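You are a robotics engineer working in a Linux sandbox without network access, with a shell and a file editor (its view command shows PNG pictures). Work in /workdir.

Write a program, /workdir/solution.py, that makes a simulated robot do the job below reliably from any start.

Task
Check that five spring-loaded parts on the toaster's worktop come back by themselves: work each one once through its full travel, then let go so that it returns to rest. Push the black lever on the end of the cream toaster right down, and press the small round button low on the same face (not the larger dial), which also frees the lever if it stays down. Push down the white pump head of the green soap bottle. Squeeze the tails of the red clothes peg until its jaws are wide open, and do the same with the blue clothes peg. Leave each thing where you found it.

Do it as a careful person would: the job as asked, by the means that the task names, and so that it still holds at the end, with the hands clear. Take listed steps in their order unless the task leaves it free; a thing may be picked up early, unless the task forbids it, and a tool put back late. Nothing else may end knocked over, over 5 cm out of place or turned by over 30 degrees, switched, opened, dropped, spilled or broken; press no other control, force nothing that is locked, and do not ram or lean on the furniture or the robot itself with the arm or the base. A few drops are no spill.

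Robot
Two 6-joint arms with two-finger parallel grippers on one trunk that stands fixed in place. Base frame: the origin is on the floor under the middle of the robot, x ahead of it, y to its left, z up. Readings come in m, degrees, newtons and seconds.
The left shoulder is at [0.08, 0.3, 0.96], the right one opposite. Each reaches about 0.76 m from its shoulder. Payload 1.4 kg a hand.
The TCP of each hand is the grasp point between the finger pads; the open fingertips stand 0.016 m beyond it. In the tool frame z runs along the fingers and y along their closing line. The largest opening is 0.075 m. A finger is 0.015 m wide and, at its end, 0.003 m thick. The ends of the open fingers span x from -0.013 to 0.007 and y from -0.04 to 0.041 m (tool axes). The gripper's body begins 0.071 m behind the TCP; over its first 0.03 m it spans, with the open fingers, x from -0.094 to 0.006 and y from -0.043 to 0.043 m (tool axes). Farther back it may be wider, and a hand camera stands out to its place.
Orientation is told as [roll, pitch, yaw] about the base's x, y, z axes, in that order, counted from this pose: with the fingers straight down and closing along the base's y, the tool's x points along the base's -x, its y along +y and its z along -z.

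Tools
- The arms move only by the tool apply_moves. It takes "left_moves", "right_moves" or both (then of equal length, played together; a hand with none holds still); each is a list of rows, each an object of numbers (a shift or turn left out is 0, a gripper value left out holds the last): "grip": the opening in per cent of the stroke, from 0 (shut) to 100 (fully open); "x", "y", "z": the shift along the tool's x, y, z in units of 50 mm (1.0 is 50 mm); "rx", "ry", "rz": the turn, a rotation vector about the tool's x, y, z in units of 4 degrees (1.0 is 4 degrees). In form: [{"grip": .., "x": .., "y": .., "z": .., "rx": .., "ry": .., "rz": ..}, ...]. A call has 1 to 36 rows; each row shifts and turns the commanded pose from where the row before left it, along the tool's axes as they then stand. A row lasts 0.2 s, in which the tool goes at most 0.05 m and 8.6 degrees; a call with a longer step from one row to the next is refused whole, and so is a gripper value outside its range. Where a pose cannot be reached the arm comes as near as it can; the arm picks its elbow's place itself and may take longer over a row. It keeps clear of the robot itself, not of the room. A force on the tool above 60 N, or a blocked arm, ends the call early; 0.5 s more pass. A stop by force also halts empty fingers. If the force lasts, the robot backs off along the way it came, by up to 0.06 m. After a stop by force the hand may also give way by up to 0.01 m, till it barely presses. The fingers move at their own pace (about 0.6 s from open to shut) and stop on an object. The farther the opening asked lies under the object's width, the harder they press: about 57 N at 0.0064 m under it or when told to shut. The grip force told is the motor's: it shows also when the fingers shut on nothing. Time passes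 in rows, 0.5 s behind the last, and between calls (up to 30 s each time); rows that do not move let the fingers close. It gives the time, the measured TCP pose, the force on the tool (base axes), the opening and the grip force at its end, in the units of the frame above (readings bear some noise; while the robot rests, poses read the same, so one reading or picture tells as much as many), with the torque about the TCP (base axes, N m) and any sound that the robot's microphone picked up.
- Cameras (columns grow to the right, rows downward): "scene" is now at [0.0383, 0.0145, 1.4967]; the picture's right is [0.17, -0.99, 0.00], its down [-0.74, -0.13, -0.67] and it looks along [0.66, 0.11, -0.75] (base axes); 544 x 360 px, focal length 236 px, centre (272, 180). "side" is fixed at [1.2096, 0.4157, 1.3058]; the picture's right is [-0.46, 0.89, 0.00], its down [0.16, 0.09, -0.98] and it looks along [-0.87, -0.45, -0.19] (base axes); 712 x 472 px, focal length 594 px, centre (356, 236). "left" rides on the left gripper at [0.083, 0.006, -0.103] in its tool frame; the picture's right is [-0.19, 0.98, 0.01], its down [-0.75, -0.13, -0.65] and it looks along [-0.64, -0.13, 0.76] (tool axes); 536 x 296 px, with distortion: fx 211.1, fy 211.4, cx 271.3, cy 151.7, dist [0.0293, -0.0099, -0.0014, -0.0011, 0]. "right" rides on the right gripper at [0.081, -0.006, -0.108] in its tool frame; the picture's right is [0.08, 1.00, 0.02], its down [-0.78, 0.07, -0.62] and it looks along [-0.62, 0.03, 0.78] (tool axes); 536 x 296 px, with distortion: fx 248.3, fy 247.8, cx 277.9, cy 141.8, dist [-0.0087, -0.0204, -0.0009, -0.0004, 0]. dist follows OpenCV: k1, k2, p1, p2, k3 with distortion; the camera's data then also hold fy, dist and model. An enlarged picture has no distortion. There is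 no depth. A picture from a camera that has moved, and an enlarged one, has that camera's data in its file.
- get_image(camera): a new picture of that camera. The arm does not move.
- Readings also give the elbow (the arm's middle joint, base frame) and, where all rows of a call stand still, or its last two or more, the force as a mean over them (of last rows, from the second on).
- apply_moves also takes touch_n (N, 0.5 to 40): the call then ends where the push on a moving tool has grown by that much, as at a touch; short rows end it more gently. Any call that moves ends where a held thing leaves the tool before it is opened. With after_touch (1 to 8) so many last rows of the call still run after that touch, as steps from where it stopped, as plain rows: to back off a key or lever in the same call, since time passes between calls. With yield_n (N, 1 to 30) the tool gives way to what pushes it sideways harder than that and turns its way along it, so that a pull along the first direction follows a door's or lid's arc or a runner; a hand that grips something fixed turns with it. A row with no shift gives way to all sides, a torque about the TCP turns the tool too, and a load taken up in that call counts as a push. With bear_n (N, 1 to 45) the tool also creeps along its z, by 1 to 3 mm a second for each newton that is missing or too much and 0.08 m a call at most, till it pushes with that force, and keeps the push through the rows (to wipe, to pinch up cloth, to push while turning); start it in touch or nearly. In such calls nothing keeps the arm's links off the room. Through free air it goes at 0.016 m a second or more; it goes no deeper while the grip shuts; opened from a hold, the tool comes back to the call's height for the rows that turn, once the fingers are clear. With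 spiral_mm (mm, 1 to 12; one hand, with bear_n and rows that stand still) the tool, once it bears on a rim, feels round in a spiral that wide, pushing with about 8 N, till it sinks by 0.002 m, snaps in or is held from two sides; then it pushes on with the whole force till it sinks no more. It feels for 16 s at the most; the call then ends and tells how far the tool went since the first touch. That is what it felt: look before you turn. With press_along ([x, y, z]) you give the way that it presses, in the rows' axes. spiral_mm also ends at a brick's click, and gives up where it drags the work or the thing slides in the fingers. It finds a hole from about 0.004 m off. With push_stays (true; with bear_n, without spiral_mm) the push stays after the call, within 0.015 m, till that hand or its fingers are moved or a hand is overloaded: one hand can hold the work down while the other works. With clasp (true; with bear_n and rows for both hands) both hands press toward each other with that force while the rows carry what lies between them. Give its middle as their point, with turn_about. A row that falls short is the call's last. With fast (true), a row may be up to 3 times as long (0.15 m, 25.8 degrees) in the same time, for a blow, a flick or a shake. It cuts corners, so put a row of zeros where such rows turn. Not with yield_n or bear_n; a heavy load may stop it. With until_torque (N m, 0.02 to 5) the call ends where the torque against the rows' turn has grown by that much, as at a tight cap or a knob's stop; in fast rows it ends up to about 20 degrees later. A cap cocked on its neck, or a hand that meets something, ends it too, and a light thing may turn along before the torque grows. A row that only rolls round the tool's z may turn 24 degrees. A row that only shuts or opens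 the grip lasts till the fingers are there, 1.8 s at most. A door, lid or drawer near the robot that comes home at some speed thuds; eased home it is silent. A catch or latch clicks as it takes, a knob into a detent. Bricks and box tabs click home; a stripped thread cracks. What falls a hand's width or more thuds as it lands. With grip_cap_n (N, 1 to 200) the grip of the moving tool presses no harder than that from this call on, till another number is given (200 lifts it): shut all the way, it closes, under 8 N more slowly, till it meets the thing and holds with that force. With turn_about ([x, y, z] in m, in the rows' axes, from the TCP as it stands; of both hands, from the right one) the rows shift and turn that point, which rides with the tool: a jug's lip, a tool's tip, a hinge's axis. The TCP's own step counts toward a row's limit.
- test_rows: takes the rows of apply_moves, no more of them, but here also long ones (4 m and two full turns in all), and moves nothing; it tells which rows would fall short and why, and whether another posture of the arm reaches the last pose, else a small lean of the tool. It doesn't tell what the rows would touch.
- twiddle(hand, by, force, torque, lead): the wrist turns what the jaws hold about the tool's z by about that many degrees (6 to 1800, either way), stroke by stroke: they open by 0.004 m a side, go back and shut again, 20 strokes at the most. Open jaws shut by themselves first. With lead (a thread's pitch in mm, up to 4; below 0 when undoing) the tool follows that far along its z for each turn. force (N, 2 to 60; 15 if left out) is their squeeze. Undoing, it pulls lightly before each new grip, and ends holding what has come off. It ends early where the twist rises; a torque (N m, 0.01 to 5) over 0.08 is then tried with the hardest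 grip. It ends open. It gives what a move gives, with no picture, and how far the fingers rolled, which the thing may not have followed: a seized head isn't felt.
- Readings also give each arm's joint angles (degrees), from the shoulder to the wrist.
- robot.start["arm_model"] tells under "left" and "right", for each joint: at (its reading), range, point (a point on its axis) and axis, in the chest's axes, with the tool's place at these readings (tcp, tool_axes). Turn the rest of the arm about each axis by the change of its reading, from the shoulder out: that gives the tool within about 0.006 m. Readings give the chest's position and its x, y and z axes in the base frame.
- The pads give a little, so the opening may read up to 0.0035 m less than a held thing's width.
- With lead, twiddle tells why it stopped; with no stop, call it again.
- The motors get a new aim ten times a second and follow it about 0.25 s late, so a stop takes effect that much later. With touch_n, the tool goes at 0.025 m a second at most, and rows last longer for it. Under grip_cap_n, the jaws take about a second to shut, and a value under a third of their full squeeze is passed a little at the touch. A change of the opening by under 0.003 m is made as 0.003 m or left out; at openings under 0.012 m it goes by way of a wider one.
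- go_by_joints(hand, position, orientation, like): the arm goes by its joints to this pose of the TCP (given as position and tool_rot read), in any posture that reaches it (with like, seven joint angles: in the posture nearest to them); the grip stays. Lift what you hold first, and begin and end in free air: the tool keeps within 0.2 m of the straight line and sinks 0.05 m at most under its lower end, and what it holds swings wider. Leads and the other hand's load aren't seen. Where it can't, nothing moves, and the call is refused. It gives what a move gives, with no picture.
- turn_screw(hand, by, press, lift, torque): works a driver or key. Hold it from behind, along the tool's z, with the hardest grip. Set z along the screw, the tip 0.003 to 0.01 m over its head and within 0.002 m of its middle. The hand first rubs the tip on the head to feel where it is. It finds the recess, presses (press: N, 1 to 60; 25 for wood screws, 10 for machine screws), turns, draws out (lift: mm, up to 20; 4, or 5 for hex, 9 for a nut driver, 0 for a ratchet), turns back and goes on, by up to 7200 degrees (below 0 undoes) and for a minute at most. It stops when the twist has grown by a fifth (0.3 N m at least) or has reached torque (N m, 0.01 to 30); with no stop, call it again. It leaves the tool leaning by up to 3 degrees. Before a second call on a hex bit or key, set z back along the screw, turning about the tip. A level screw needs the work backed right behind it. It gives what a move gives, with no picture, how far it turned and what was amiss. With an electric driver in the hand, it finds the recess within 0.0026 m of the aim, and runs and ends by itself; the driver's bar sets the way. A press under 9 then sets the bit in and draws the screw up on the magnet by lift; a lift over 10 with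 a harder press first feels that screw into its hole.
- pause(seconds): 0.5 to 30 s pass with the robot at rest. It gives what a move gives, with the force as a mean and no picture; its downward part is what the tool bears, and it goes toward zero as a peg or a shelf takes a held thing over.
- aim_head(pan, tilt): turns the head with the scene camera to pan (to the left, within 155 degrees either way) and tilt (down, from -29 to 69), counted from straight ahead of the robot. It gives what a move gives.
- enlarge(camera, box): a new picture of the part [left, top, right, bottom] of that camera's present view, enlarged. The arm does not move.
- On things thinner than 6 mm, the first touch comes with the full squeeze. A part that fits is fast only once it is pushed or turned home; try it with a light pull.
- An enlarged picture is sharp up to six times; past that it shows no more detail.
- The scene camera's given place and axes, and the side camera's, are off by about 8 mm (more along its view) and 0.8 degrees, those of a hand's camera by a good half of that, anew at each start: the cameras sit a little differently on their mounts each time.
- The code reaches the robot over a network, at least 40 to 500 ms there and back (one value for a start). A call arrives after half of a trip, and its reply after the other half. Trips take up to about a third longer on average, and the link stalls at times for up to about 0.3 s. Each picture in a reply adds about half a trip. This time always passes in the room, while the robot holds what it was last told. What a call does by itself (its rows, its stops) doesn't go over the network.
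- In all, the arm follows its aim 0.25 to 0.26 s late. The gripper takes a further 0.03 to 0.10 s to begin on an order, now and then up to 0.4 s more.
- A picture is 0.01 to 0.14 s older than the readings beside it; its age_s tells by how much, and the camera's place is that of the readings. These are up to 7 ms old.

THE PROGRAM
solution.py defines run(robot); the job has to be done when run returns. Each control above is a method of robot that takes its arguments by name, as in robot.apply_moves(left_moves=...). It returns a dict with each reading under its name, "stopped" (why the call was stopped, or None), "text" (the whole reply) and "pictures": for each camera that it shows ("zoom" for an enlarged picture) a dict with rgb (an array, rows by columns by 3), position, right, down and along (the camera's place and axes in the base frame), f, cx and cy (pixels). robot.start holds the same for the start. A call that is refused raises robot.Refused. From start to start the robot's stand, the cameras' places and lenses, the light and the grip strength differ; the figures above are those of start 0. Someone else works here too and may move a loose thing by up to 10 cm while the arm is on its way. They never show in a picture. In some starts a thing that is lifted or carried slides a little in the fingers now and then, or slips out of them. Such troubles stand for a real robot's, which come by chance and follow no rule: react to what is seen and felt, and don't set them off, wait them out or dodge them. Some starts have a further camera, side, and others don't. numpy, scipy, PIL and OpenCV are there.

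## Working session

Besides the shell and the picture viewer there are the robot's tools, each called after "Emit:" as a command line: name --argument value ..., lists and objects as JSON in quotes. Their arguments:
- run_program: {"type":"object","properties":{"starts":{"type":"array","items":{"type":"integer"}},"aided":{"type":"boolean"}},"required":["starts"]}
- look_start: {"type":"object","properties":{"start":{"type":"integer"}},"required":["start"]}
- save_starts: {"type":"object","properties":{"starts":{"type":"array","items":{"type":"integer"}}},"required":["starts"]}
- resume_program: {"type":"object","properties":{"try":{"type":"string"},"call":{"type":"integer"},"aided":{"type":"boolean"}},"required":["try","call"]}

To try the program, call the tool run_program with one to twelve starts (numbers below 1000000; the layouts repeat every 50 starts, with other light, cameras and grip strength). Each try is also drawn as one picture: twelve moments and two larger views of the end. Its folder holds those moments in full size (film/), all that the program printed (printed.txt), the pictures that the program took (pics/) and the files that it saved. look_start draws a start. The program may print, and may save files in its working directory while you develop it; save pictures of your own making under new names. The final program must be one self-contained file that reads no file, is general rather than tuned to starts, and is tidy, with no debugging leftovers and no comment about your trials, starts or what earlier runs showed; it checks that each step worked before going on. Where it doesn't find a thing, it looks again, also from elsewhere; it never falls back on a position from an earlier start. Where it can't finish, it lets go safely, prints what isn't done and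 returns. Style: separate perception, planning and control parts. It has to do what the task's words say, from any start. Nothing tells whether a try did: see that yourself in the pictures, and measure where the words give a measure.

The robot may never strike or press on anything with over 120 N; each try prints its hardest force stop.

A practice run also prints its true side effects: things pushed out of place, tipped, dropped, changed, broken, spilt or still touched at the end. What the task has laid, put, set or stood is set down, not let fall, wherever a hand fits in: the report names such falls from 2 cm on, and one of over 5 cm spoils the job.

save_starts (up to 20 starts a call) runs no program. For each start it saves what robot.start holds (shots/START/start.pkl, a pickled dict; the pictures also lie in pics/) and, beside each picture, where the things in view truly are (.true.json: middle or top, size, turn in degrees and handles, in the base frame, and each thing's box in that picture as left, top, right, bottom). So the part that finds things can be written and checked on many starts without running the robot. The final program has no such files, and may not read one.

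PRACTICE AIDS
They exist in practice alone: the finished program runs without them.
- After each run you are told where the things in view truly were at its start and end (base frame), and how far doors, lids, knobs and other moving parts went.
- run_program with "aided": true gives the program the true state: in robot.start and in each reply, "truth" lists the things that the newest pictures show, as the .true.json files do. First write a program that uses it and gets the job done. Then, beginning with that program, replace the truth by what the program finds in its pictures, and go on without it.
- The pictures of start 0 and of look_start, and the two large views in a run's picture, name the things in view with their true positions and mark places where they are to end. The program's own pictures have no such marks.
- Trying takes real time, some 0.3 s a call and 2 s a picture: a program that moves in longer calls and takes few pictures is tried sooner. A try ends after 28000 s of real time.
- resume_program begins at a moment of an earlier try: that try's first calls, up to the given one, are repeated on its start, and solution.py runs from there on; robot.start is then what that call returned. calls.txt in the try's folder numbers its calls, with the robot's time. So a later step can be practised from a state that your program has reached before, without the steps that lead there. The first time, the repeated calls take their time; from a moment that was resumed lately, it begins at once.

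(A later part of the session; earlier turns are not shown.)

```bash
cd /workdir && ls src dev; cat src/c_*.py
```

```text
dev:
aims.py
btn.py
btn2.py
btn3.py
build.sh
but.py
cases.py
collect.py
common.py
conv.py
drift.py
drop.py
drv.py
e1.py
e2.py
e3.py
e4.py
ed.py
evs.sh
explib.py
final_starts.txt
fingers.py
fingers2.py
first.py
fittest.py
forces.py
gap.py
handtest.py
harness.py
headtest.py
hold1.py
hold2.py
hold3.py
hold4.py
hold5.py
hold6.py
hold7.py
hold8.py
kin.py
lagfit.py
layouts.py
lev2.py
mc.py
mcfar.py
mounttest.py
moved.py
ov.py
peg.sh
pegfit.py
plancmp.py
plantest.py
play.py
probe_truth.py
pumplog.py
reachmax.py
realcost.py
refine2.py
reft.py
reft2.py
release.py
replay.py
res.py
seq.py
slip.py
slip2.py
sum.sh
surveytest.py
travtest.py
x1.py
x10.py
x2.py
x3.py
x4.py
x5.py
x6.py
x7.py
x8.py
x9.py
xlib.py

src:
a_shapes.py
b_percept.py
c_plan.py
d_control.py
e_job.py
# ------------------------------------------------------------------------------ planning

ELBOW, SWIVEL = 2, 4


class ArmModel:
    """One arm's kinematics and bulk. All methods take one posture or an array of postures."""

    STRAIGHTEST_ELBOW = 31 * DEG
    STIFFNESS = np.array([80.0, 80, 80, 10, 10, 10])
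    MOST_SHIFT, MOST_TWIST, MOST_FORCE = 0.208, 36.5 * DEG, 48

    def __init__(self, start, side):
        data = start["arm_model"][side]
        chest, chest_axes = np.array(start["chest position"]), np.array(start["chest axes"])
        self.used = [i for i, axis in enumerate(data["axis"]) if any(axis)]
        self.reference = np.array(data["at"])[self.used] * DEG
        self.points = chest + np.array(data["point"])[self.used] @ chest_axes
        self.hinges = unit(np.array(data["axis"])[self.used] @ chest_axes)
        self.tcp, self.axes = read_pose(start, side)
        self.low, self.high = (np.array(data["range"])[self.used] + (2, -2)).T * DEG
        self.low[ELBOW] = self.STRAIGHTEST_ELBOW
        self.wide_view = View(start["pictures"][side])
        self.mount = ((self.wide_view.origin - self.tcp) @ self.axes,
                      self.axes.T @ self.wide_view.axes)

    def chain(self, joints):
        """The TCP, the tool's axes, and a point and the direction of each joint's axis."""
        turn, shift, points, hinges = np.eye(3), np.zeros(joints.shape[:-1] + (3,)), [], []
        for i, (point, hinge) in enumerate(zip(self.points, self.hinges)):
            points.append(turn @ point + shift)
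            turn = turn @ rotation(hinge, joints[..., i] - self.reference[i])
            hinges.append(turn @ hinge)
            shift = points[-1] - turn @ point
        return turn @ self.tcp + shift, turn @ self.axes, np.stack(points, -2), np.stack(hinges, -2)

    def pose(self, joints, tool_point=np.zeros(3)):
        tcp, axes, _, _ = self.chain(joints)
        return tcp + turned(axes, tool_point), axes

    def camera(self, joints):
        origin, axes = self.pose(joints, self.mount[0])
        return origin, axes @ self.mount[1]

    def lead(self, joints, tool_point, force):
        """The angles by which the joints' aim has to lead for the tool point to push with a force."""
        tcp, axes, points, hinges = self.chain(joints)
        point = tcp + turned(axes, tool_point)
        return np.cross(hinges, point[..., None, :] - points) @ force / self.STIFFNESS

    def give(self, joints, tool_point, direction):
        """How far the big joints yield to a newton; the less, the more an error of aim pushes."""
        return self.lead(joints, tool_point, direction)[..., :3] ** 2 @ self.STIFFNESS[:3]

    def strength(self, joints, tool_point, direction):
        """The most force along a direction that the soft joints bear in a posture."""
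        forces = np.arange(self.MOST_FORCE) + 1
        aims = joints + np.multiply.outer(forces, self.lead(joints, tool_point, direction))
        (place, axes), (aimed_places, aimed_axes) = self.pose(joints), self.pose(aims)
        shifts = np.linalg.norm(aimed_places - place, axis=-1)
        twists = np.linalg.norm(rotation_vector(aimed_axes @ np.swapaxes(axes, -1, -2)), axis=-1)
        in_range = ((aims >= self.low) & (aims <= self.high)).all(-1)
        return (in_range & (shifts < self.MOST_SHIFT) & (twists < self.MOST_TWIST)).sum(0)

    def solve(self, place, axes, tool_point, seed, margin=0.0):
        """Joints that bring the tool point to a place, and whether the axes are met as well.

        At the end of the reach the axes give way before the place does.
        """
        joints = np.broadcast_to(seed, axes.shape[:-2] + (6,))
        low, high = self.low + margin, self.high - margin
        for weight in np.geomspace(0.3, 0.02, 24):
            tcp, now, points, hinges = self.chain(joints)
            point = tcp + turned(now, tool_point)
            miss, twist = place - point, rotation_vector(axes @ np.swapaxes(now, -1, -2))
            slopes = np.concatenate([np.cross(hinges, point[..., None, :] - points),
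                                     weight * hinges], -1)
            error = np.concatenate([miss, weight * twist], -1)[..., None]
            for _ in range(2):
                normal = slopes @ np.swapaxes(slopes, -1, -2) + (0.05 * weight) ** 2 * np.eye(6)
                step = np.linalg.solve(normal, slopes @ error)[..., 0]
                stuck = ((joints <= low) & (step < 0)) | ((joints >= high) & (step > 0))
                slopes = slopes * ~stuck[..., None]
            step /= np.maximum(1, np.abs(step).max(-1, keepdims=True) / 0.4)
            joints = np.clip(joints + step, low, high)
        met = (np.linalg.norm(miss, axis=-1) < 0.001) & (np.linalg.norm(twist, axis=-1) < DEG)
        return joints, met

    def balls(self, joints, gap):
        """Centres and radii of balls that cover hand and forearm; the first four: fingertips."""
        fingers = np.stack(both_fingers(FINGER_BALLS[:, :3], gap), 1).reshape(-1, 3)
        housing = self.mount[0] - 0.013 * self.mount[1][:, 2]
        stalk = np.linspace(housing, (-0.015, 0, housing[2]), 6)
        tcp, axes, points, hinges = self.chain(joints)
        hand = np.vstack([fingers, BODY_BALLS[:, :3], stalk]) @ np.swapaxes(axes, -1, -2)
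        elbow, wrist, motor = points[..., 2, :], points[..., 3, :], points[..., 4, :]
        motor = motor + 0.6 * hinges[..., 4, :] * (
            (motor - wrist) * hinges[..., 4, :]).sum(-1, keepdims=True)
        links = [motor] + [wrist + share * (elbow - wrist) for share in (0, 0.25, 0.5)]
        radii = np.concatenate([np.repeat(FINGER_BALLS[:, 3], 2), BODY_BALLS[:, 3],
                                [0.019] + [0.008] * 5, [0.04] * 4])
        return np.concatenate([tcp[..., None, :] + hand, np.stack(links, -2)], -2), radii

    def in_view(self, joints, points, gap):
        """How well the hand camera would show each of the points beside the fingers, 0 to 1."""
        view, (origin, axes) = self.wide_view, self.camera(joints)
        clear = 1.0 - gripper_mask(view, self.mount, gap).astype(np.float32)
        clear = cv2.blur(np.pad(clear[12:-12, 12:-12], 12), (15, 15))
        return sample(clear, view.project(points, (origin[..., None, :], axes)))


def read_pose(readings, side):
    turn = Rotation.from_euler("xyz", readings[side + "_tool_rot"], degrees=True).as_matrix()
    return np.array(readings[side + "_position"]), turn @ FINGERS_DOWN


class Worktop:
    """What is known of the worktop and of the things on it."""

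    USUAL_HEIGHT = 0.9
    COOKWARE = grid((-0.08, 0.5), (0.04, 0.5), (0, 0.095))    # room left to pans, from the bottle

    def __init__(self):
        self.height = self.USUAL_HEIGHT
        self.toaster = Toaster("toaster", "black")
        self.bottle = Bottle("soap bottle", "green", "mixed", "white")
        self.pegs = [Peg("red peg", "red"), Peg("blue peg", "blue")]
        self.things = [self.toaster, self.bottle, *self.pegs]
        self.busy_arm = None    # the balls of an arm that waits over a part for help

    def clearance(self, model, joints, gap, target=None):
        """The room round the arm. Near a target, the fingertips may touch it and the worktop."""
        centres, radii = model.balls(joints, gap)
        room = centres[..., 2] - self.height
        if target is not None:
            room = np.minimum(room, target.distance(centres))
            room[..., :4] = np.inf
            room[..., 4:8] += 0.012
        for thing in self.things:
            if thing is not target and thing.state is not None:
                room = np.minimum(room, thing.distance(centres))
        if self.busy_arm is not None:
            between = cdist(centres.reshape(-1, 3), self.busy_arm[0]) - self.busy_arm[1]
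            room = np.minimum(room, between.min(1).reshape(room.shape))
        if self.bottle.state is not None:
            room = np.minimum(room, box_distance(centres - self.bottle.state[PLACE], self.COOKWARE))
        return (room - radii).min(-1)

    def share_seen(self, model, joints, contact, depth=0.0):
        """How much of the thing to be touched the hand camera would show, past the bottle too."""
        marks = contact.thing.marks(contact.thing.state[TRAVEL] + depth)
        seen = model.in_view(joints, marks, contact.gap)
        if contact.thing is not self.bottle and self.bottle.state is not None:
            sight_lines = np.linspace(marks, model.camera(joints)[0][..., None, :], 8)
            seen = seen * (self.bottle.distance(sight_lines).min(0) > 0.004)
        return seen.mean(-1)


@dataclass
class Contact:
    """Where a thing is to be touched, with the ways in which the hand might be held for it."""
    thing: Thing
    spot: np.ndarray        # in the thing's frame
    direction: np.ndarray   # of the last move, in the thing's frame
    stroke: float
    gap: float
    axes: np.ndarray
    tool_points: np.ndarray
    costs: np.ndarray


class Approach:
    """One way of making a contact. It keeps its own copy of the thing, as its arm sees it."""

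    def __init__(self, contact, index):
        self.contact, self.thing = contact, copy.copy(contact.thing)
        self.axes, self.tool_point = contact.axes[index], contact.tool_points[index]

    def direction(self):
        return rotation(UP, self.thing.state[YAW]) @ self.contact.direction

    def place(self, short_by=0.0):
        return self.thing.to_base(self.contact.spot) - short_by * self.direction()


def leaning_contact(thing, spot):
    """Ways to lay the shut fingers on a part. Level and swung aside, the wrist bears the most."""
    heading, lean, roll = grid(range(-100, 101, 4), range(54, 91, 4), (-90, 90)).T * DEG
    axes = hand_axes(heading, lean, roll)
    in_thing = rotation(UP, -thing.state[YAW]) @ axes
    backs = (np.vstack(both_fingers(FINGER_BACK, 0)) - PAD_MIDDLE) @ np.swapaxes(in_thing, -1, -2)
    over_part = box_distance(backs[..., :2] + spot[:2], thing.PART[:, :2]) < -0.002
    heights = np.where(over_part, backs[..., 2], np.inf)
    lowest = heights.min(1, keepdims=True)
    off_spot = np.where(heights < lowest + 0.001, np.linalg.norm(backs[..., :2], axis=-1), 0)
    return Contact(thing, spot, -UP, thing.STROKE, 0.0, axes, PAD_MIDDLE + lowest * in_thing[:, 2],
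                   (off_spot.max(1) / 0.015) ** 4)


def poking_contact(toaster):
    """Ways to press the button with the end of the shut fingers."""
    heading, lean, roll = grid(range(-60, 41, 10), range(30, 86, 5), range(-90, 91, 15)).T * DEG
    axes = hand_axes(heading, lean, roll)
    push = toaster.forward() @ axes
    leading = np.exp(push @ PAD_EDGE.T / 0.001)
    tool_points = leading @ PAD_EDGE / leading.sum(1, keepdims=True)
    costs = 4 * (1 - push[:, 2]) ** 2 + 4 * np.minimum(push[:, 0], 0) ** 2 + push[:, 1] ** 4
    return Contact(toaster, toaster.BUTTON_FACE, X_AXIS, 0.0, 0.0, axes, tool_points, costs)


def level_axes(thing, aside):
    """Tool axes for level fingers, one above the other, at an angle to a thing's x."""
    return hand_axes(thing.state[YAW] + aside, 90 * DEG, -90 * DEG)


def holding_contact(toaster):
    """Ways to bring the fingers over and under the lever, with the toaster's face in view."""
    aside = np.arange(8, 33, 4) * DEG
    return Contact(toaster, toaster.LEVER_MIDDLE, X_AXIS, 0.0, 0.035, level_axes(toaster, aside),
                   np.tile(PAD_MIDDLE, (len(aside), 1)), -aside)


def pinching_contact(peg, x):
    """Ways to stand the fingers beside a peg so that they cover it from x on toward the tails."""
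    flip, askew, lean, tip_over = grid((0, 180), range(-25, 26, 5), range(-28, 53, 4),
                                       range(-20, 21, 4)).T * DEG
    axes = hand_axes(peg.state[YAW] + flip + askew, lean, tip_over=tip_over)
    in_peg = rotation(UP, -peg.state[YAW]) @ axes
    edges = np.array(both_fingers(PAD_EDGE, peg.TAIL_WIDTH))[:, None] @ np.swapaxes(in_peg, -1, -2)
    lowest = edges[..., 2].min((0, 2))
    along = np.where(edges[..., 2] < lowest[:, None] + 0.8 * peg.THICKNESS, edges[..., 0], np.inf)
    inmost = np.take_along_axis(edges, along.argmin(-1)[..., None, None], 2)[:, :, 0]
    middle = inmost.mean(0) + np.ptp(inmost, axis=0) * X_AXIS / 4
    tool_points = turned(np.swapaxes(in_peg, -1, -2), np.column_stack([middle[:, :2], lowest]))
    costs = ((askew / DEG / 10) ** 2 + np.abs(tip_over / DEG / 8) ** 3 + ((lean / DEG - 5) / 28) ** 2
             + np.maximum(lean / DEG - 44, 0) / 3)
    return Contact(peg, x * X_AXIS, -UP, 0.0, peg.TAIL_WIDTH + 0.019, axes, tool_points, costs)


def shortfall(value, wanted):
    return np.maximum(1 - value / wanted, 0) ** 2


def best_approach(worktop, model, seed, contact, tried_axes):
    """The cost, the approach and its lookout posture that suit an arm best."""
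    thing, every = contact.thing, Approach(contact, slice(None))
    costs, joints = contact.costs.copy(), np.tile(seed, (len(contact.costs), 1))
    for axes in tried_axes:
        costs += 2 * shortfall(np.linalg.norm(rotation_vector(contact.axes @ axes.T), axis=1), 1)
    for depth in (contact.stroke, -0.02):
        left = np.flatnonzero(np.isfinite(costs))
        if not len(left):
            return np.inf, None, None
        joints[left], met = model.solve(every.place(-depth), contact.axes[left],
                                        contact.tool_points[left], joints[left], margin=6 * DEG)
        room = worktop.clearance(model, joints[left], contact.gap, thing)
        seen = worktop.share_seen(model, joints[left], contact, max(depth, 0))
        costs[left] += np.where(met & (room > 0.005), 8 * shortfall(room, 0.025), np.inf)
        costs[left] += 3 * shortfall(seen, 1) + 20 * shortfall(seen, 0.4)
        if contact.stroke:
            strength = model.strength(joints[left], contact.tool_points[left], every.direction())
            costs[left] += 0.4 * (model.MOST_FORCE - strength)
            costs[left] += 6 * shortfall(np.sin(joints[left, SWIVEL]), 0.5)
        else:
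            give = model.give(joints[left], contact.tool_points[left], every.direction())
            costs[left] += 4 * shortfall(joints[left, ELBOW], 65 * DEG) + 8 * shortfall(give, 0.002)
    plans = []
    for i in np.argsort(costs)[:5]:
        approach = Approach(contact, i)
        cost, posture = best_lookout(worktop, model, joints[i], approach)
        plans.append((costs[i] + cost, approach, posture))
    return min(plans, key=lambda plan: plan[0])


def best_lookout(worktop, model, near, approach):
    """The cost and posture of a place well clear of all from which the thing is seen."""
    contact, across = approach.contact, np.linspace(-0.05, 0.05, 5)
    standoffs = grid(across, across, (0.02, 0.04, 0.07)) - 0.03 * approach.direction()
    joints, met = model.solve(approach.place() + standoffs,
                              np.tile(approach.axes, (len(standoffs), 1, 1)), approach.tool_point,
                              near, margin=6 * DEG)
    costs = (12 * shortfall(worktop.clearance(model, joints, contact.gap), 0.055)
             + 12 * shortfall(worktop.clearance(model, (joints + near) / 2, contact.gap), 0.025)
             + 8 * shortfall(worktop.share_seen(model, joints, contact), 1)
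             + 5 * np.linalg.norm(standoffs, axis=1) + 0.5 * ~met)
    best = costs.argmin()
    return costs[best], joints[best]


def best_release(worktop, model, joints, approach):
    """The tool's place and axes that bring a held peg nearest to how it was found; it may roll."""
    peg, spot, forward = approach.contact.thing, approach.contact.spot, approach.thing.forward()
    along_fingers = np.cross(approach.axes[:, 1], UP)
    turned_by_grip = np.arcsin(np.cross(forward, unit(along_fingers * (along_fingers @ forward)))[2])
    turn = peg.turn_back() - turned_by_grip
    parts, shares, rolls = grid((0, 0.5, 1), np.linspace(0, 1, 9), np.arange(-24, 25, 3) * DEG).T
    spots = peg.to_base(rotation(UP, (shares - 1) * turn) @ spot, peg.as_found)
    shifts = (spots - peg.to_base(spot)) * (1, 1, 0)
    place = model.pose(joints, approach.tool_point)[0] + parts[:, None] * shifts
    axes = rotation(UP, shares * turn) @ rotation(forward, rolls) @ approach.axes
    postures, met = model.solve(place, axes, approach.tool_point, joints, margin=3 * DEG)
    room = np.min([worktop.clearance(model, each, approach.contact.gap, peg)
                   for each in (postures, (joints + postures) / 2)], axis=0)
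    tip_overs = np.abs(np.arcsin(axes[:, 2, 1])) / DEG    # a peg may spring out under a high finger
    costs = (((1 - shares) * turn / DEG / 8) ** 2 + (rolls / DEG / 12) ** 2 + (tip_overs / 12) ** 4
             + ((1 - parts) * np.linalg.norm(shifts, axis=1) / 0.012) ** 2
             + 8 * shortfall(room, 0.025))
    costs[~met | (room < 0.003) | (np.abs(postures - joints).max(1) > 60 * DEG)] = np.inf
    if not np.isfinite(costs.min()):
        return place[0], approach.axes
    return place[costs.argmin()], axes[costs.argmin()]


def route(worktop, model, start, goal, gap):
    """Postures along a smooth curve from start to goal, bowed away from what is in between."""
    share = np.linspace(0, 1, 30)[:, None]
    bows = np.zeros((1, 6))
    for count, size in ((150, 20), (80, 8)):
        jitter = np.random.default_rng(0).normal(0, size * DEG, (count, 6))
        bows = np.vstack([bows, bows + jitter])
        paths = start + share * (goal - start) + 4 * share * (1 - share) * bows[:, None]
        paths = np.clip(paths, np.min([model.low + 5 * DEG, start, goal], 0),
                        np.max([model.high - 5 * DEG, start, goal], 0))
        room = worktop.clearance(model, paths, gap)
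        best = (100 * (np.maximum(1 - room / 0.06, 0) ** 3).mean(1) + (bows ** 2).sum(1)).argmin()
        bows = bows[[best]]
    if room[best].min() < min(0.015, room[best, 0] - 0.004, room[best, -1] - 0.004):
        raise Setback("no clear way for the arm")
    return paths[best]


def way_from_rest(model, posture):
    """Postures from a rest beside the head's view to a posture, coming straight down on it."""
    outward, (place, axes) = np.sign(model.tcp[1]), model.pose(posture)
    rest, _ = model.solve(model.points[1] + (0.27, 0.04 * outward, 0.12),
                          hand_axes(8 * DEG * outward, 35 * DEG), np.zeros(3), posture)
    above, _ = model.solve(place + 0.09 * UP, axes, np.zeros(3), posture)
    return np.array([rest, above, posture])
```

View /workdir/runs/084_start460324/film.png

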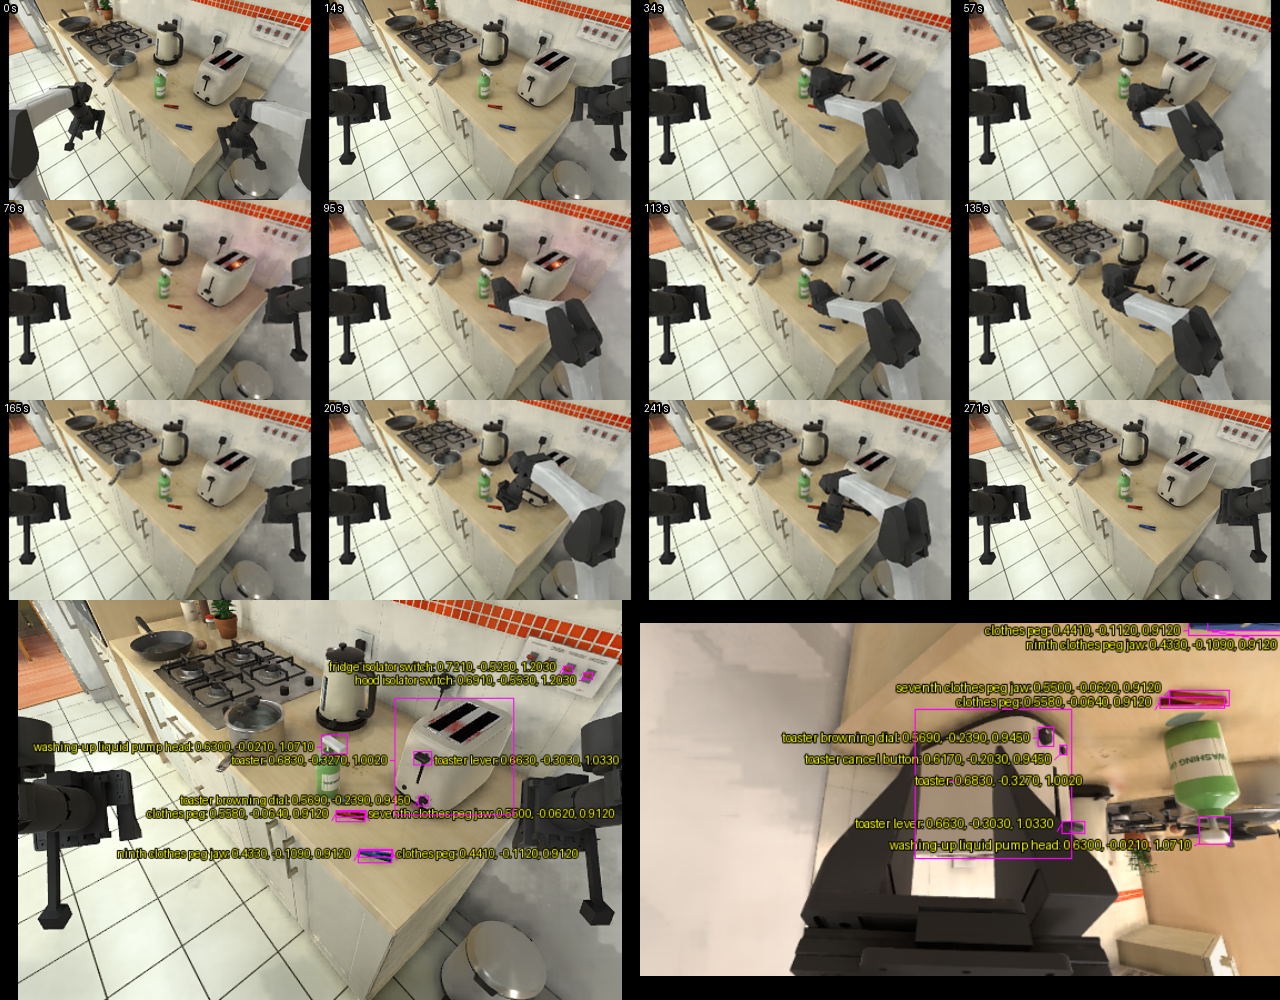

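```bash
cd /workdir && cat src/d_control.py
```

```text
# ------------------------------------------------------------------------------- control

def command(arms, control, **arguments):
    """Makes a call that moves arms; tells what went wrong in it, if anything."""
    try:
        reply = control(**arguments)
    except arms[0].robot.Refused as refusal:
        return f"refused: {refusal}"
    for arm in arms:
        arm.read(reply)
    return reply["stopped"] or ("out of reach" if "out of reach" in reply["text"] else None)


def play(moves):
    """Plays the rows that are given for one arm or, equally many, for both."""
    arms = list(moves)
    for first in range(0, len(moves[arms[0]]), 36):
        rows = {arm.side + "_moves": moves[arm][first:first + 36] for arm in arms}
        trouble = command(arms, arms[0].robot.apply_moves, **rows)
        if trouble == "out of reach" and len(arms) == 1 and arms[0].force:
            raise PushLimit("the arm can push no harder")
        if trouble:
            for arm in arms:
                arm.settle(arm.motors)
            raise Setback(f"a move ended early: {trouble}")


class Arm:
    """Drives one arm. Postures passed in and out are true ones: readings plus the seen offsets."""

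    USUAL_LAG = np.array([0.3, 0.7, 0.7, 0.6, 0.4, 0.3]) * DEG
    USUAL_GIVE, MOST_GIVE = 0.0004, 0.001   # how far a newton bends the arm, unseen by its readings

    def __init__(self, robot, side):
        self.robot, self.side = robot, side
        self.model = ArmModel(robot.start, side)
        self.offsets = self.unloaded_offsets = np.zeros(6)
        self.lags = np.array([-self.USUAL_LAG, self.USUAL_LAG])
        self.sounds, self.approach, self.mount_checked = "", None, False
        self.read(robot.start)
        self.aim, self.force = self.motors, 0.0
        self.trail = way_from_rest(self.model, self.motors)
        self.rest = self.trail[0]

    @property
    def joints(self):
        return self.motors + self.offsets

    def tip(self):
        return self.model.pose(self.joints, self.approach.tool_point)[0]

    def depth(self):
        """How far the tool point is past the approach's place."""
        return (self.tip() - self.approach.place()) @ self.approach.direction()

    def miss(self):
        """How far the tool point is beside the approach's line."""
        return np.linalg.norm(self.tip() - self.approach.place(-self.depth()))

    def correct(self, offsets):
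        self.offsets = offsets
        if not self.force:
            self.unloaded_offsets = offsets

    def assume_depth(self, depth):
        """Takes the arm to have bent so that its tool point is truly at that depth."""
        self.correct(self._posture_at(self.approach.place(-depth)) - self.motors)

    def read(self, reply):
        self.motors = np.array(reply[self.side + "_joint angles"])[self.model.used] * DEG
        self.gap, self.felt = reply[self.side + "_finger_gap"], reply[self.side + "_ft_force"]
        self.sounds += str(reply.get("heard") or "")

    def _rows(self, postures, pace=None, count=None):
        """Leads the motors' aim through the postures, in count rows or by pace metres a row."""
        aims = np.vstack([self.aim, np.clip(postures - self.offsets, self.model.low, self.model.high)])
        aims = np.vstack([np.linspace(a, b, 5)[:-1] for a, b in itertools.pairwise(aims)] + [aims[-1]])
        shifts, turns = self._steps(aims)
        lengths = np.maximum(np.linalg.norm(shifts, axis=1), 0.33 * np.linalg.norm(turns, axis=1))
        along = np.append(0, np.cumsum(lengths + 1e-9))
        time = np.linspace(0, 1, (count or int(np.ceil(along[-1] / pace))) + 1)
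        eased = along[-1] * time ** 2 * (3 - 2 * time)
        aims = np.column_stack([np.interp(eased, along, angles) for angles in aims.T])
        shifts, turns = self._steps(aims)
        self.aim = aims[-1]
        return [dict(zip(("x", "y", "z", "rx", "ry", "rz"), map(float, row)))
                for row in np.hstack([shifts / 0.05, turns / (4 * DEG)])] + [{}]

    def _steps(self, postures):
        places, axes = self.model.pose(postures)
        back = np.swapaxes(axes[:-1], -1, -2)
        return turned(back, np.diff(places, axis=0)), rotation_vector(back @ axes[1:])

    def _lag(self, way):
        """How far friction keeps the joints behind their aim when they are to go that way."""
        return self.lags.mean(0) + np.ptp(self.lags, axis=0) / 2 * np.clip(way / (0.3 * DEG), -1, 1)

    def follow(self, postures, pace):
        """Moves through free air, and notes how far the joints lag."""
        before, way = self.motors, postures[-1] - postures[-2]
        play({self: self._rows(postures[1:] + self._lag(way), pace)})
        lag, moved = self.aim - self.motors, self.motors - before
        if np.abs(lag).max() > 4 * DEG:
            self.settle(self.motors)
            raise Setback(f"the {self.side} arm is held back")
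        sense, bounds = np.sign(way), ((way > 0).astype(int), range(6))
        surprise = lag - self.lags[bounds]
        telling = (moved * sense > 0.5 * DEG) | (surprise * sense > 0)
        self.lags[bounds] += 0.35 * surprise * (telling & (np.abs(lag) < 2 * DEG))

    def settle(self, motors):
        """Has the robot itself set its aim to a posture close by, which clears any slip of it."""
        place, axes = self.model.pose(motors)
        angles = Rotation.from_matrix(axes @ FINGERS_DOWN).as_euler("xyz", degrees=True)
        like = np.zeros(7)
        like[self.model.used] = motors / DEG
        trouble = command([self], self.robot.go_by_joints, hand=self.side, position=place.tolist(),
                          orientation=angles.tolist(), like=like.tolist())
        self.aim, self.force = self.motors if trouble else motors, 0.0

    def set_out(self, path, approach):
        """Goes from rest to where an approach begins."""
        self.trail = path - self.offsets
        self.follow(path, 0.027)
        self.approach = approach

    def withdraw(self):
        """Goes to rest by the way it came."""
        nearest = np.linalg.norm(self.trail - self.motors, axis=1).argmin()
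        self.follow(np.vstack([self.motors, self.trail[nearest::-1]]) + self.offsets, 0.027)
        self.settle(self.rest)

    def _posture_at(self, place):
        return self.model.solve(place, self.approach.axes, self.approach.tool_point, self.joints,
                                margin=np.abs(self.offsets) + DEG)[0]

    def go(self, place, pace=0.006):
        """A short free move of the approach's tool point."""
        self.follow(np.array([self.joints, self._posture_at(place)]), pace)

    def _pushing(self, *pairs):
        """For pairs of depth and force, the aims at which the tool, held there, pushes so hard."""
        approach = self.approach
        postures = [self._posture_at(approach.place(-depth)) for depth, _ in pairs]
        leads = [self.model.lead(posture, approach.tool_point, force * approach.direction())
                 for posture, (_, force) in zip(postures, pairs)]
        self.force = pairs[-1][1]
        return np.add(postures, leads) + self._lag(postures[-1] - self.joints)

    def bear(self, depth, force=0.0):
        play({self: self._rows(self._pushing((depth, force)), pace=0.005)})

    def down_stroke(self, force):
        """Rows that bring the part to the end of its travel, evenly, and hold it with a force."""
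        end = self.approach.contact.stroke
        pairs = [(end + self.USUAL_GIVE * push, push) for push in (force / 2, force)]
        return self._rows(self._pushing(*pairs), count=11)

    def up_stroke(self):
        """Rows that let the part come back behind the fingers, evenly."""
        depth, self.offsets = self.depth(), self.unloaded_offsets
        return self._rows(self._pushing((depth, self.force / 2), (0, 0), (-0.008, 0)), count=11)

    def strength(self, depth=None):
        """The most force that the arm can push with, as it stands or at a depth."""
        approach, motors = self.approach, self.motors
        if depth is not None:
            motors = self._posture_at(approach.place(-depth)) - self.offsets
        return self.model.strength(motors, approach.tool_point, approach.direction())

    def grip(self, gap, rows=1):
        openings = np.clip(100 * np.linspace(self.gap, gap, rows + 1)[1:] / FULL_GAP, 0, 100)
        play({self: [{"grip": float(opening)} for opening in openings] + [{}, {}]})

    def touch(self):
        """Goes on along the approach till the tool stays behind its aim, and rests there lightly."""
        wanted = self.depth()
        while self.depth() < 0.015:
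            before = self.depth()
            wanted += 0.004
            self.bear(wanted)
            if wanted - self.depth() > 0.005 and self.depth() - before < 0.0015:
                self.bear(self.depth(), 2.5)
                return
        raise Setback(f"the fingers met nothing beside the {self.approach.thing.name}")

    def check_hold(self):
        approach = self.approach
        if self.depth() > approach.contact.stroke + 0.012 + self.force * self.MOST_GIVE:
            self.bear(self.depth())
            self.go(self.tip() - 0.03 * approach.axes[:, 2])
            raise Setback(f"the fingers slipped off the {approach.thing.name}")

    def lean_harder(self, step):
        """Adds to the push, if the arm can, and follows the part for as long as it gives way."""
        force = min(self.force + max(step, 0.1 * self.force), self.strength())
        if force < self.force + 1:
            return False
        for _ in range(8):
            before = self.depth()
            self.bear(before, force)
            self.check_hold()
            if self.depth() - before < 0.006:
                break
        if self.felt[2] < force - 8:    # the robot drops its aim if a part gives way between calls
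            self.settle(self.motors)
        return True

    def poke_harder(self):
        """Adds a little to a level push; tells whether the arm and the thing would stand more."""
        before = self.depth()
        try:
            self.bear(before + 0.001, self.force + 1.5)
        except PushLimit:
            return False
        if self.miss() > 0.011:
            raise Setback(f"the fingers slipped on the {self.approach.thing.name}")
        return self.depth() - before < (0.0018 if self.force > 13 else 0.004)

    def slide(self, place, axes):
        """Slides a held thing just over the worktop, till the tool has that place and those axes."""
        approach, lift = self.approach, 0.002 * UP
        shares = np.linspace(0, 1, 6)[:, None]
        turns = Rotation.from_rotvec(shares * rotation_vector(axes @ approach.axes.T)).as_matrix()
        places = self.tip() + shares * (place - self.tip()) + lift
        postures, _ = self.model.solve(places, turns @ approach.axes, approach.tool_point,
                                       self.joints, margin=np.abs(self.offsets) + DEG)
        approach.axes, self.force = axes, 0.0
        self.follow(np.vstack([self.joints, postures]), 0.006)

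    def let_go(self):
        """Lets go of the part and draws off to where the approach began."""
        if self.approach is None:
            return
        approach = self.approach
        if self.force < 0:
            self.bear(self.depth())
        if self.gap < approach.contact.gap - 0.005:
            self.grip(approach.contact.gap)     # at once: a peg would creep out of slow fingers
        if self.force:
            play({self: self.up_stroke()})
        self.offsets = self.unloaded_offsets
        if self.depth() > -0.018:
            self.go(self.tip() - (self.depth() + 0.022) * approach.direction())
        self.follow(np.array([self.motors, self.trail[-1]]) + self.offsets, 0.012)
        self.approach = None


class Eyes:
    """Takes the pictures and keeps the worktop's state up to date."""

    HEAD_AIMS = ((0, 47), (14, 43), (-14, 52))
    OFFSET_SPREAD = np.array([0.7, 1, 1, 2.5, 2.5, 2.5]) * DEG

    def __init__(self, robot, worktop):
        self.robot, self.worktop = robot, worktop
        self.head_aim = self.wide_view = None
        self.most_surprise = 3.7    # in spreads; a thing seen farther off is taken to have been moved

    def _enlarge(self, camera, wide_view, pixels, margin):
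        reply = self.robot.enlarge(camera=camera, box=wide_view.box_round(pixels, margin))
        return View(reply["pictures"]["zoom"])

    def _head_view(self, points, margin):
        return self._enlarge("scene", self.wide_view, self.wide_view.project(points), margin)

    def _aim_head(self, aim):
        if aim != self.head_aim:
            self.robot.aim_head(pan=aim[0], tilt=aim[1])
            self.wide_view = View(self.robot.get_image(camera="scene")["pictures"]["scene"])
            self.head_aim = aim

    def _hidden(self, view, thing):
        """The part of a head camera's picture in which the bottle would hide another thing."""
        bottle = self.worktop.bottle
        if thing is bottle or bottle.state is None:
            return None
        return cv2.dilate(paint(view.size, sum(view.draw(bottle, bottle.state), [])), np.ones((7, 7)))

    def _confirm(self, thing, guess):
        """Fits the thing in a close picture by the head camera; tells whether it is there."""
        view = self._head_view(thing.corners(guess), 10)
        state, met = fit_in_view(view, thing, guess, 30, self._hidden(view, thing))
        if met < thing.CRISP_SHARE or abs(state[SCALE] - 1) > 0.15:
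            return False
        thing.state = state
        if thing is self.worktop.toaster:
            self.worktop.height = state[HEIGHT]
        return True

    def _find(self, overview, thing):
        guesses = sightings(overview, thing, self.worktop.height, self._hidden(overview, thing))
        if thing.state is not None:
            guesses += [thing.with_travel(travel) for travel in thing.RESTS]
        return any(self._confirm(thing, guess) for guess in guesses)

    def survey(self, wanted, things=None):
        """Finds the things with the head camera, and looks round if the wanted one is missing."""
        missing = things or self.worktop.things
        for aim in self.HEAD_AIMS:
            self._aim_head(aim)
            area = grid((0.3, 0.75), (-0.28, 0.28), self.worktop.height + np.array([0, 0.1]))
            overview = self._head_view(area @ rotation(UP, aim[0] * DEG).T, 0)
            missing = [thing for thing in missing if not self._find(overview, thing)]
            if all(thing is not wanted and thing.state is not None for thing in missing):
                return
        if wanted in missing:
            raise Setback(f"the {wanted.name} was not found")

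    def is_at_rest(self, thing):
        """Whether the thing's sprung part fits the head camera's picture better at rest than in."""
        self.survey(thing, [thing])
        view = self._head_view(thing.corners(), 10)
        fits = [fit_in_view(view, thing, thing.with_travel(travel), 10, self._hidden(view, thing))
                for travel in (0, thing.STROKE)]
        return share_met(fits[0]) >= share_met(fits[1])

    def check_mount(self, arm):
        """Finds how the hand camera sits on its bracket, unless that is known already."""
        if arm.mount_checked:
            return
        model, wide = arm.model, arm.model.wide_view
        fits = [(model.mount, 0.6)]
        for gap in (FULL_GAP, 0.055, 0.035):
            arm.grip(gap)
            tips = wide.project(np.vstack(both_fingers(FINGER_END, arm.gap)), model.mount)
            fits.append(fit_mount(self._enlarge(arm.side, wide, tips, 30), model.mount, arm.gap))
            if share_met(fits[-1]) > 0.85:
                break
        model.mount, arm.mount_checked = max(fits, key=share_met)[0], True

    def look(self, arm, rough=False, travel=None):
        """Fits the thing in the hand camera's picture: corrects its state and the arm's offsets.

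        travel tells about how far the sprung part is in by now. Gives whether the thing was seen.
        """
        thing, model, wide = arm.approach.thing, arm.model, arm.model.wide_view
        margin = 70 if rough else 30
        guess = np.concatenate([thing.state, arm.offsets])
        spread = np.concatenate([[0.01, 0.01, 0.007, 1.5 * DEG, 0, 0], self.OFFSET_SPREAD])
        spread *= 1.0 if rough else 0.4
        if travel is not None:
            guess[TRAVEL], spread[TRAVEL] = travel, 0.003
        pixels = wide.project(thing.corners(guess), model.camera(arm.joints))
        view = self._enlarge(arm.side, wide, pixels, margin)

        def draw(numbers):
            return view.draw(thing, numbers[:6], model.camera(arm.motors + numbers[6:]))
        numbers, met = fit_outline([view.tone(colour) for colour in thing.colours], draw, guess,
                                   spread, margin * view.focal / wide.focal, 4 if rough else 3,
                                   gripper_mask(view, model.mount, arm.gap))
        surprise = np.linalg.norm((numbers - guess)[spread > 0] / spread[spread > 0])
        moved = rough and travel is None and surprise > self.most_surprise
        likely = np.abs(numbers[6:] / self.OFFSET_SPREAD).max() < 5
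        if met > thing.CRISP_SHARE and likely and not moved:
            thing.state = numbers[:6]
            arm.correct(numbers[6:])
            return True
        return not rough and self.look(arm, True, travel)

    def guide(self, arm, rough=False):
        if not self.look(arm, rough):
            self.most_surprise += 0.5   # or else the cameras sit worse than usual
            raise Setback(f"the {arm.approach.thing.name} is not where it was seen")
```

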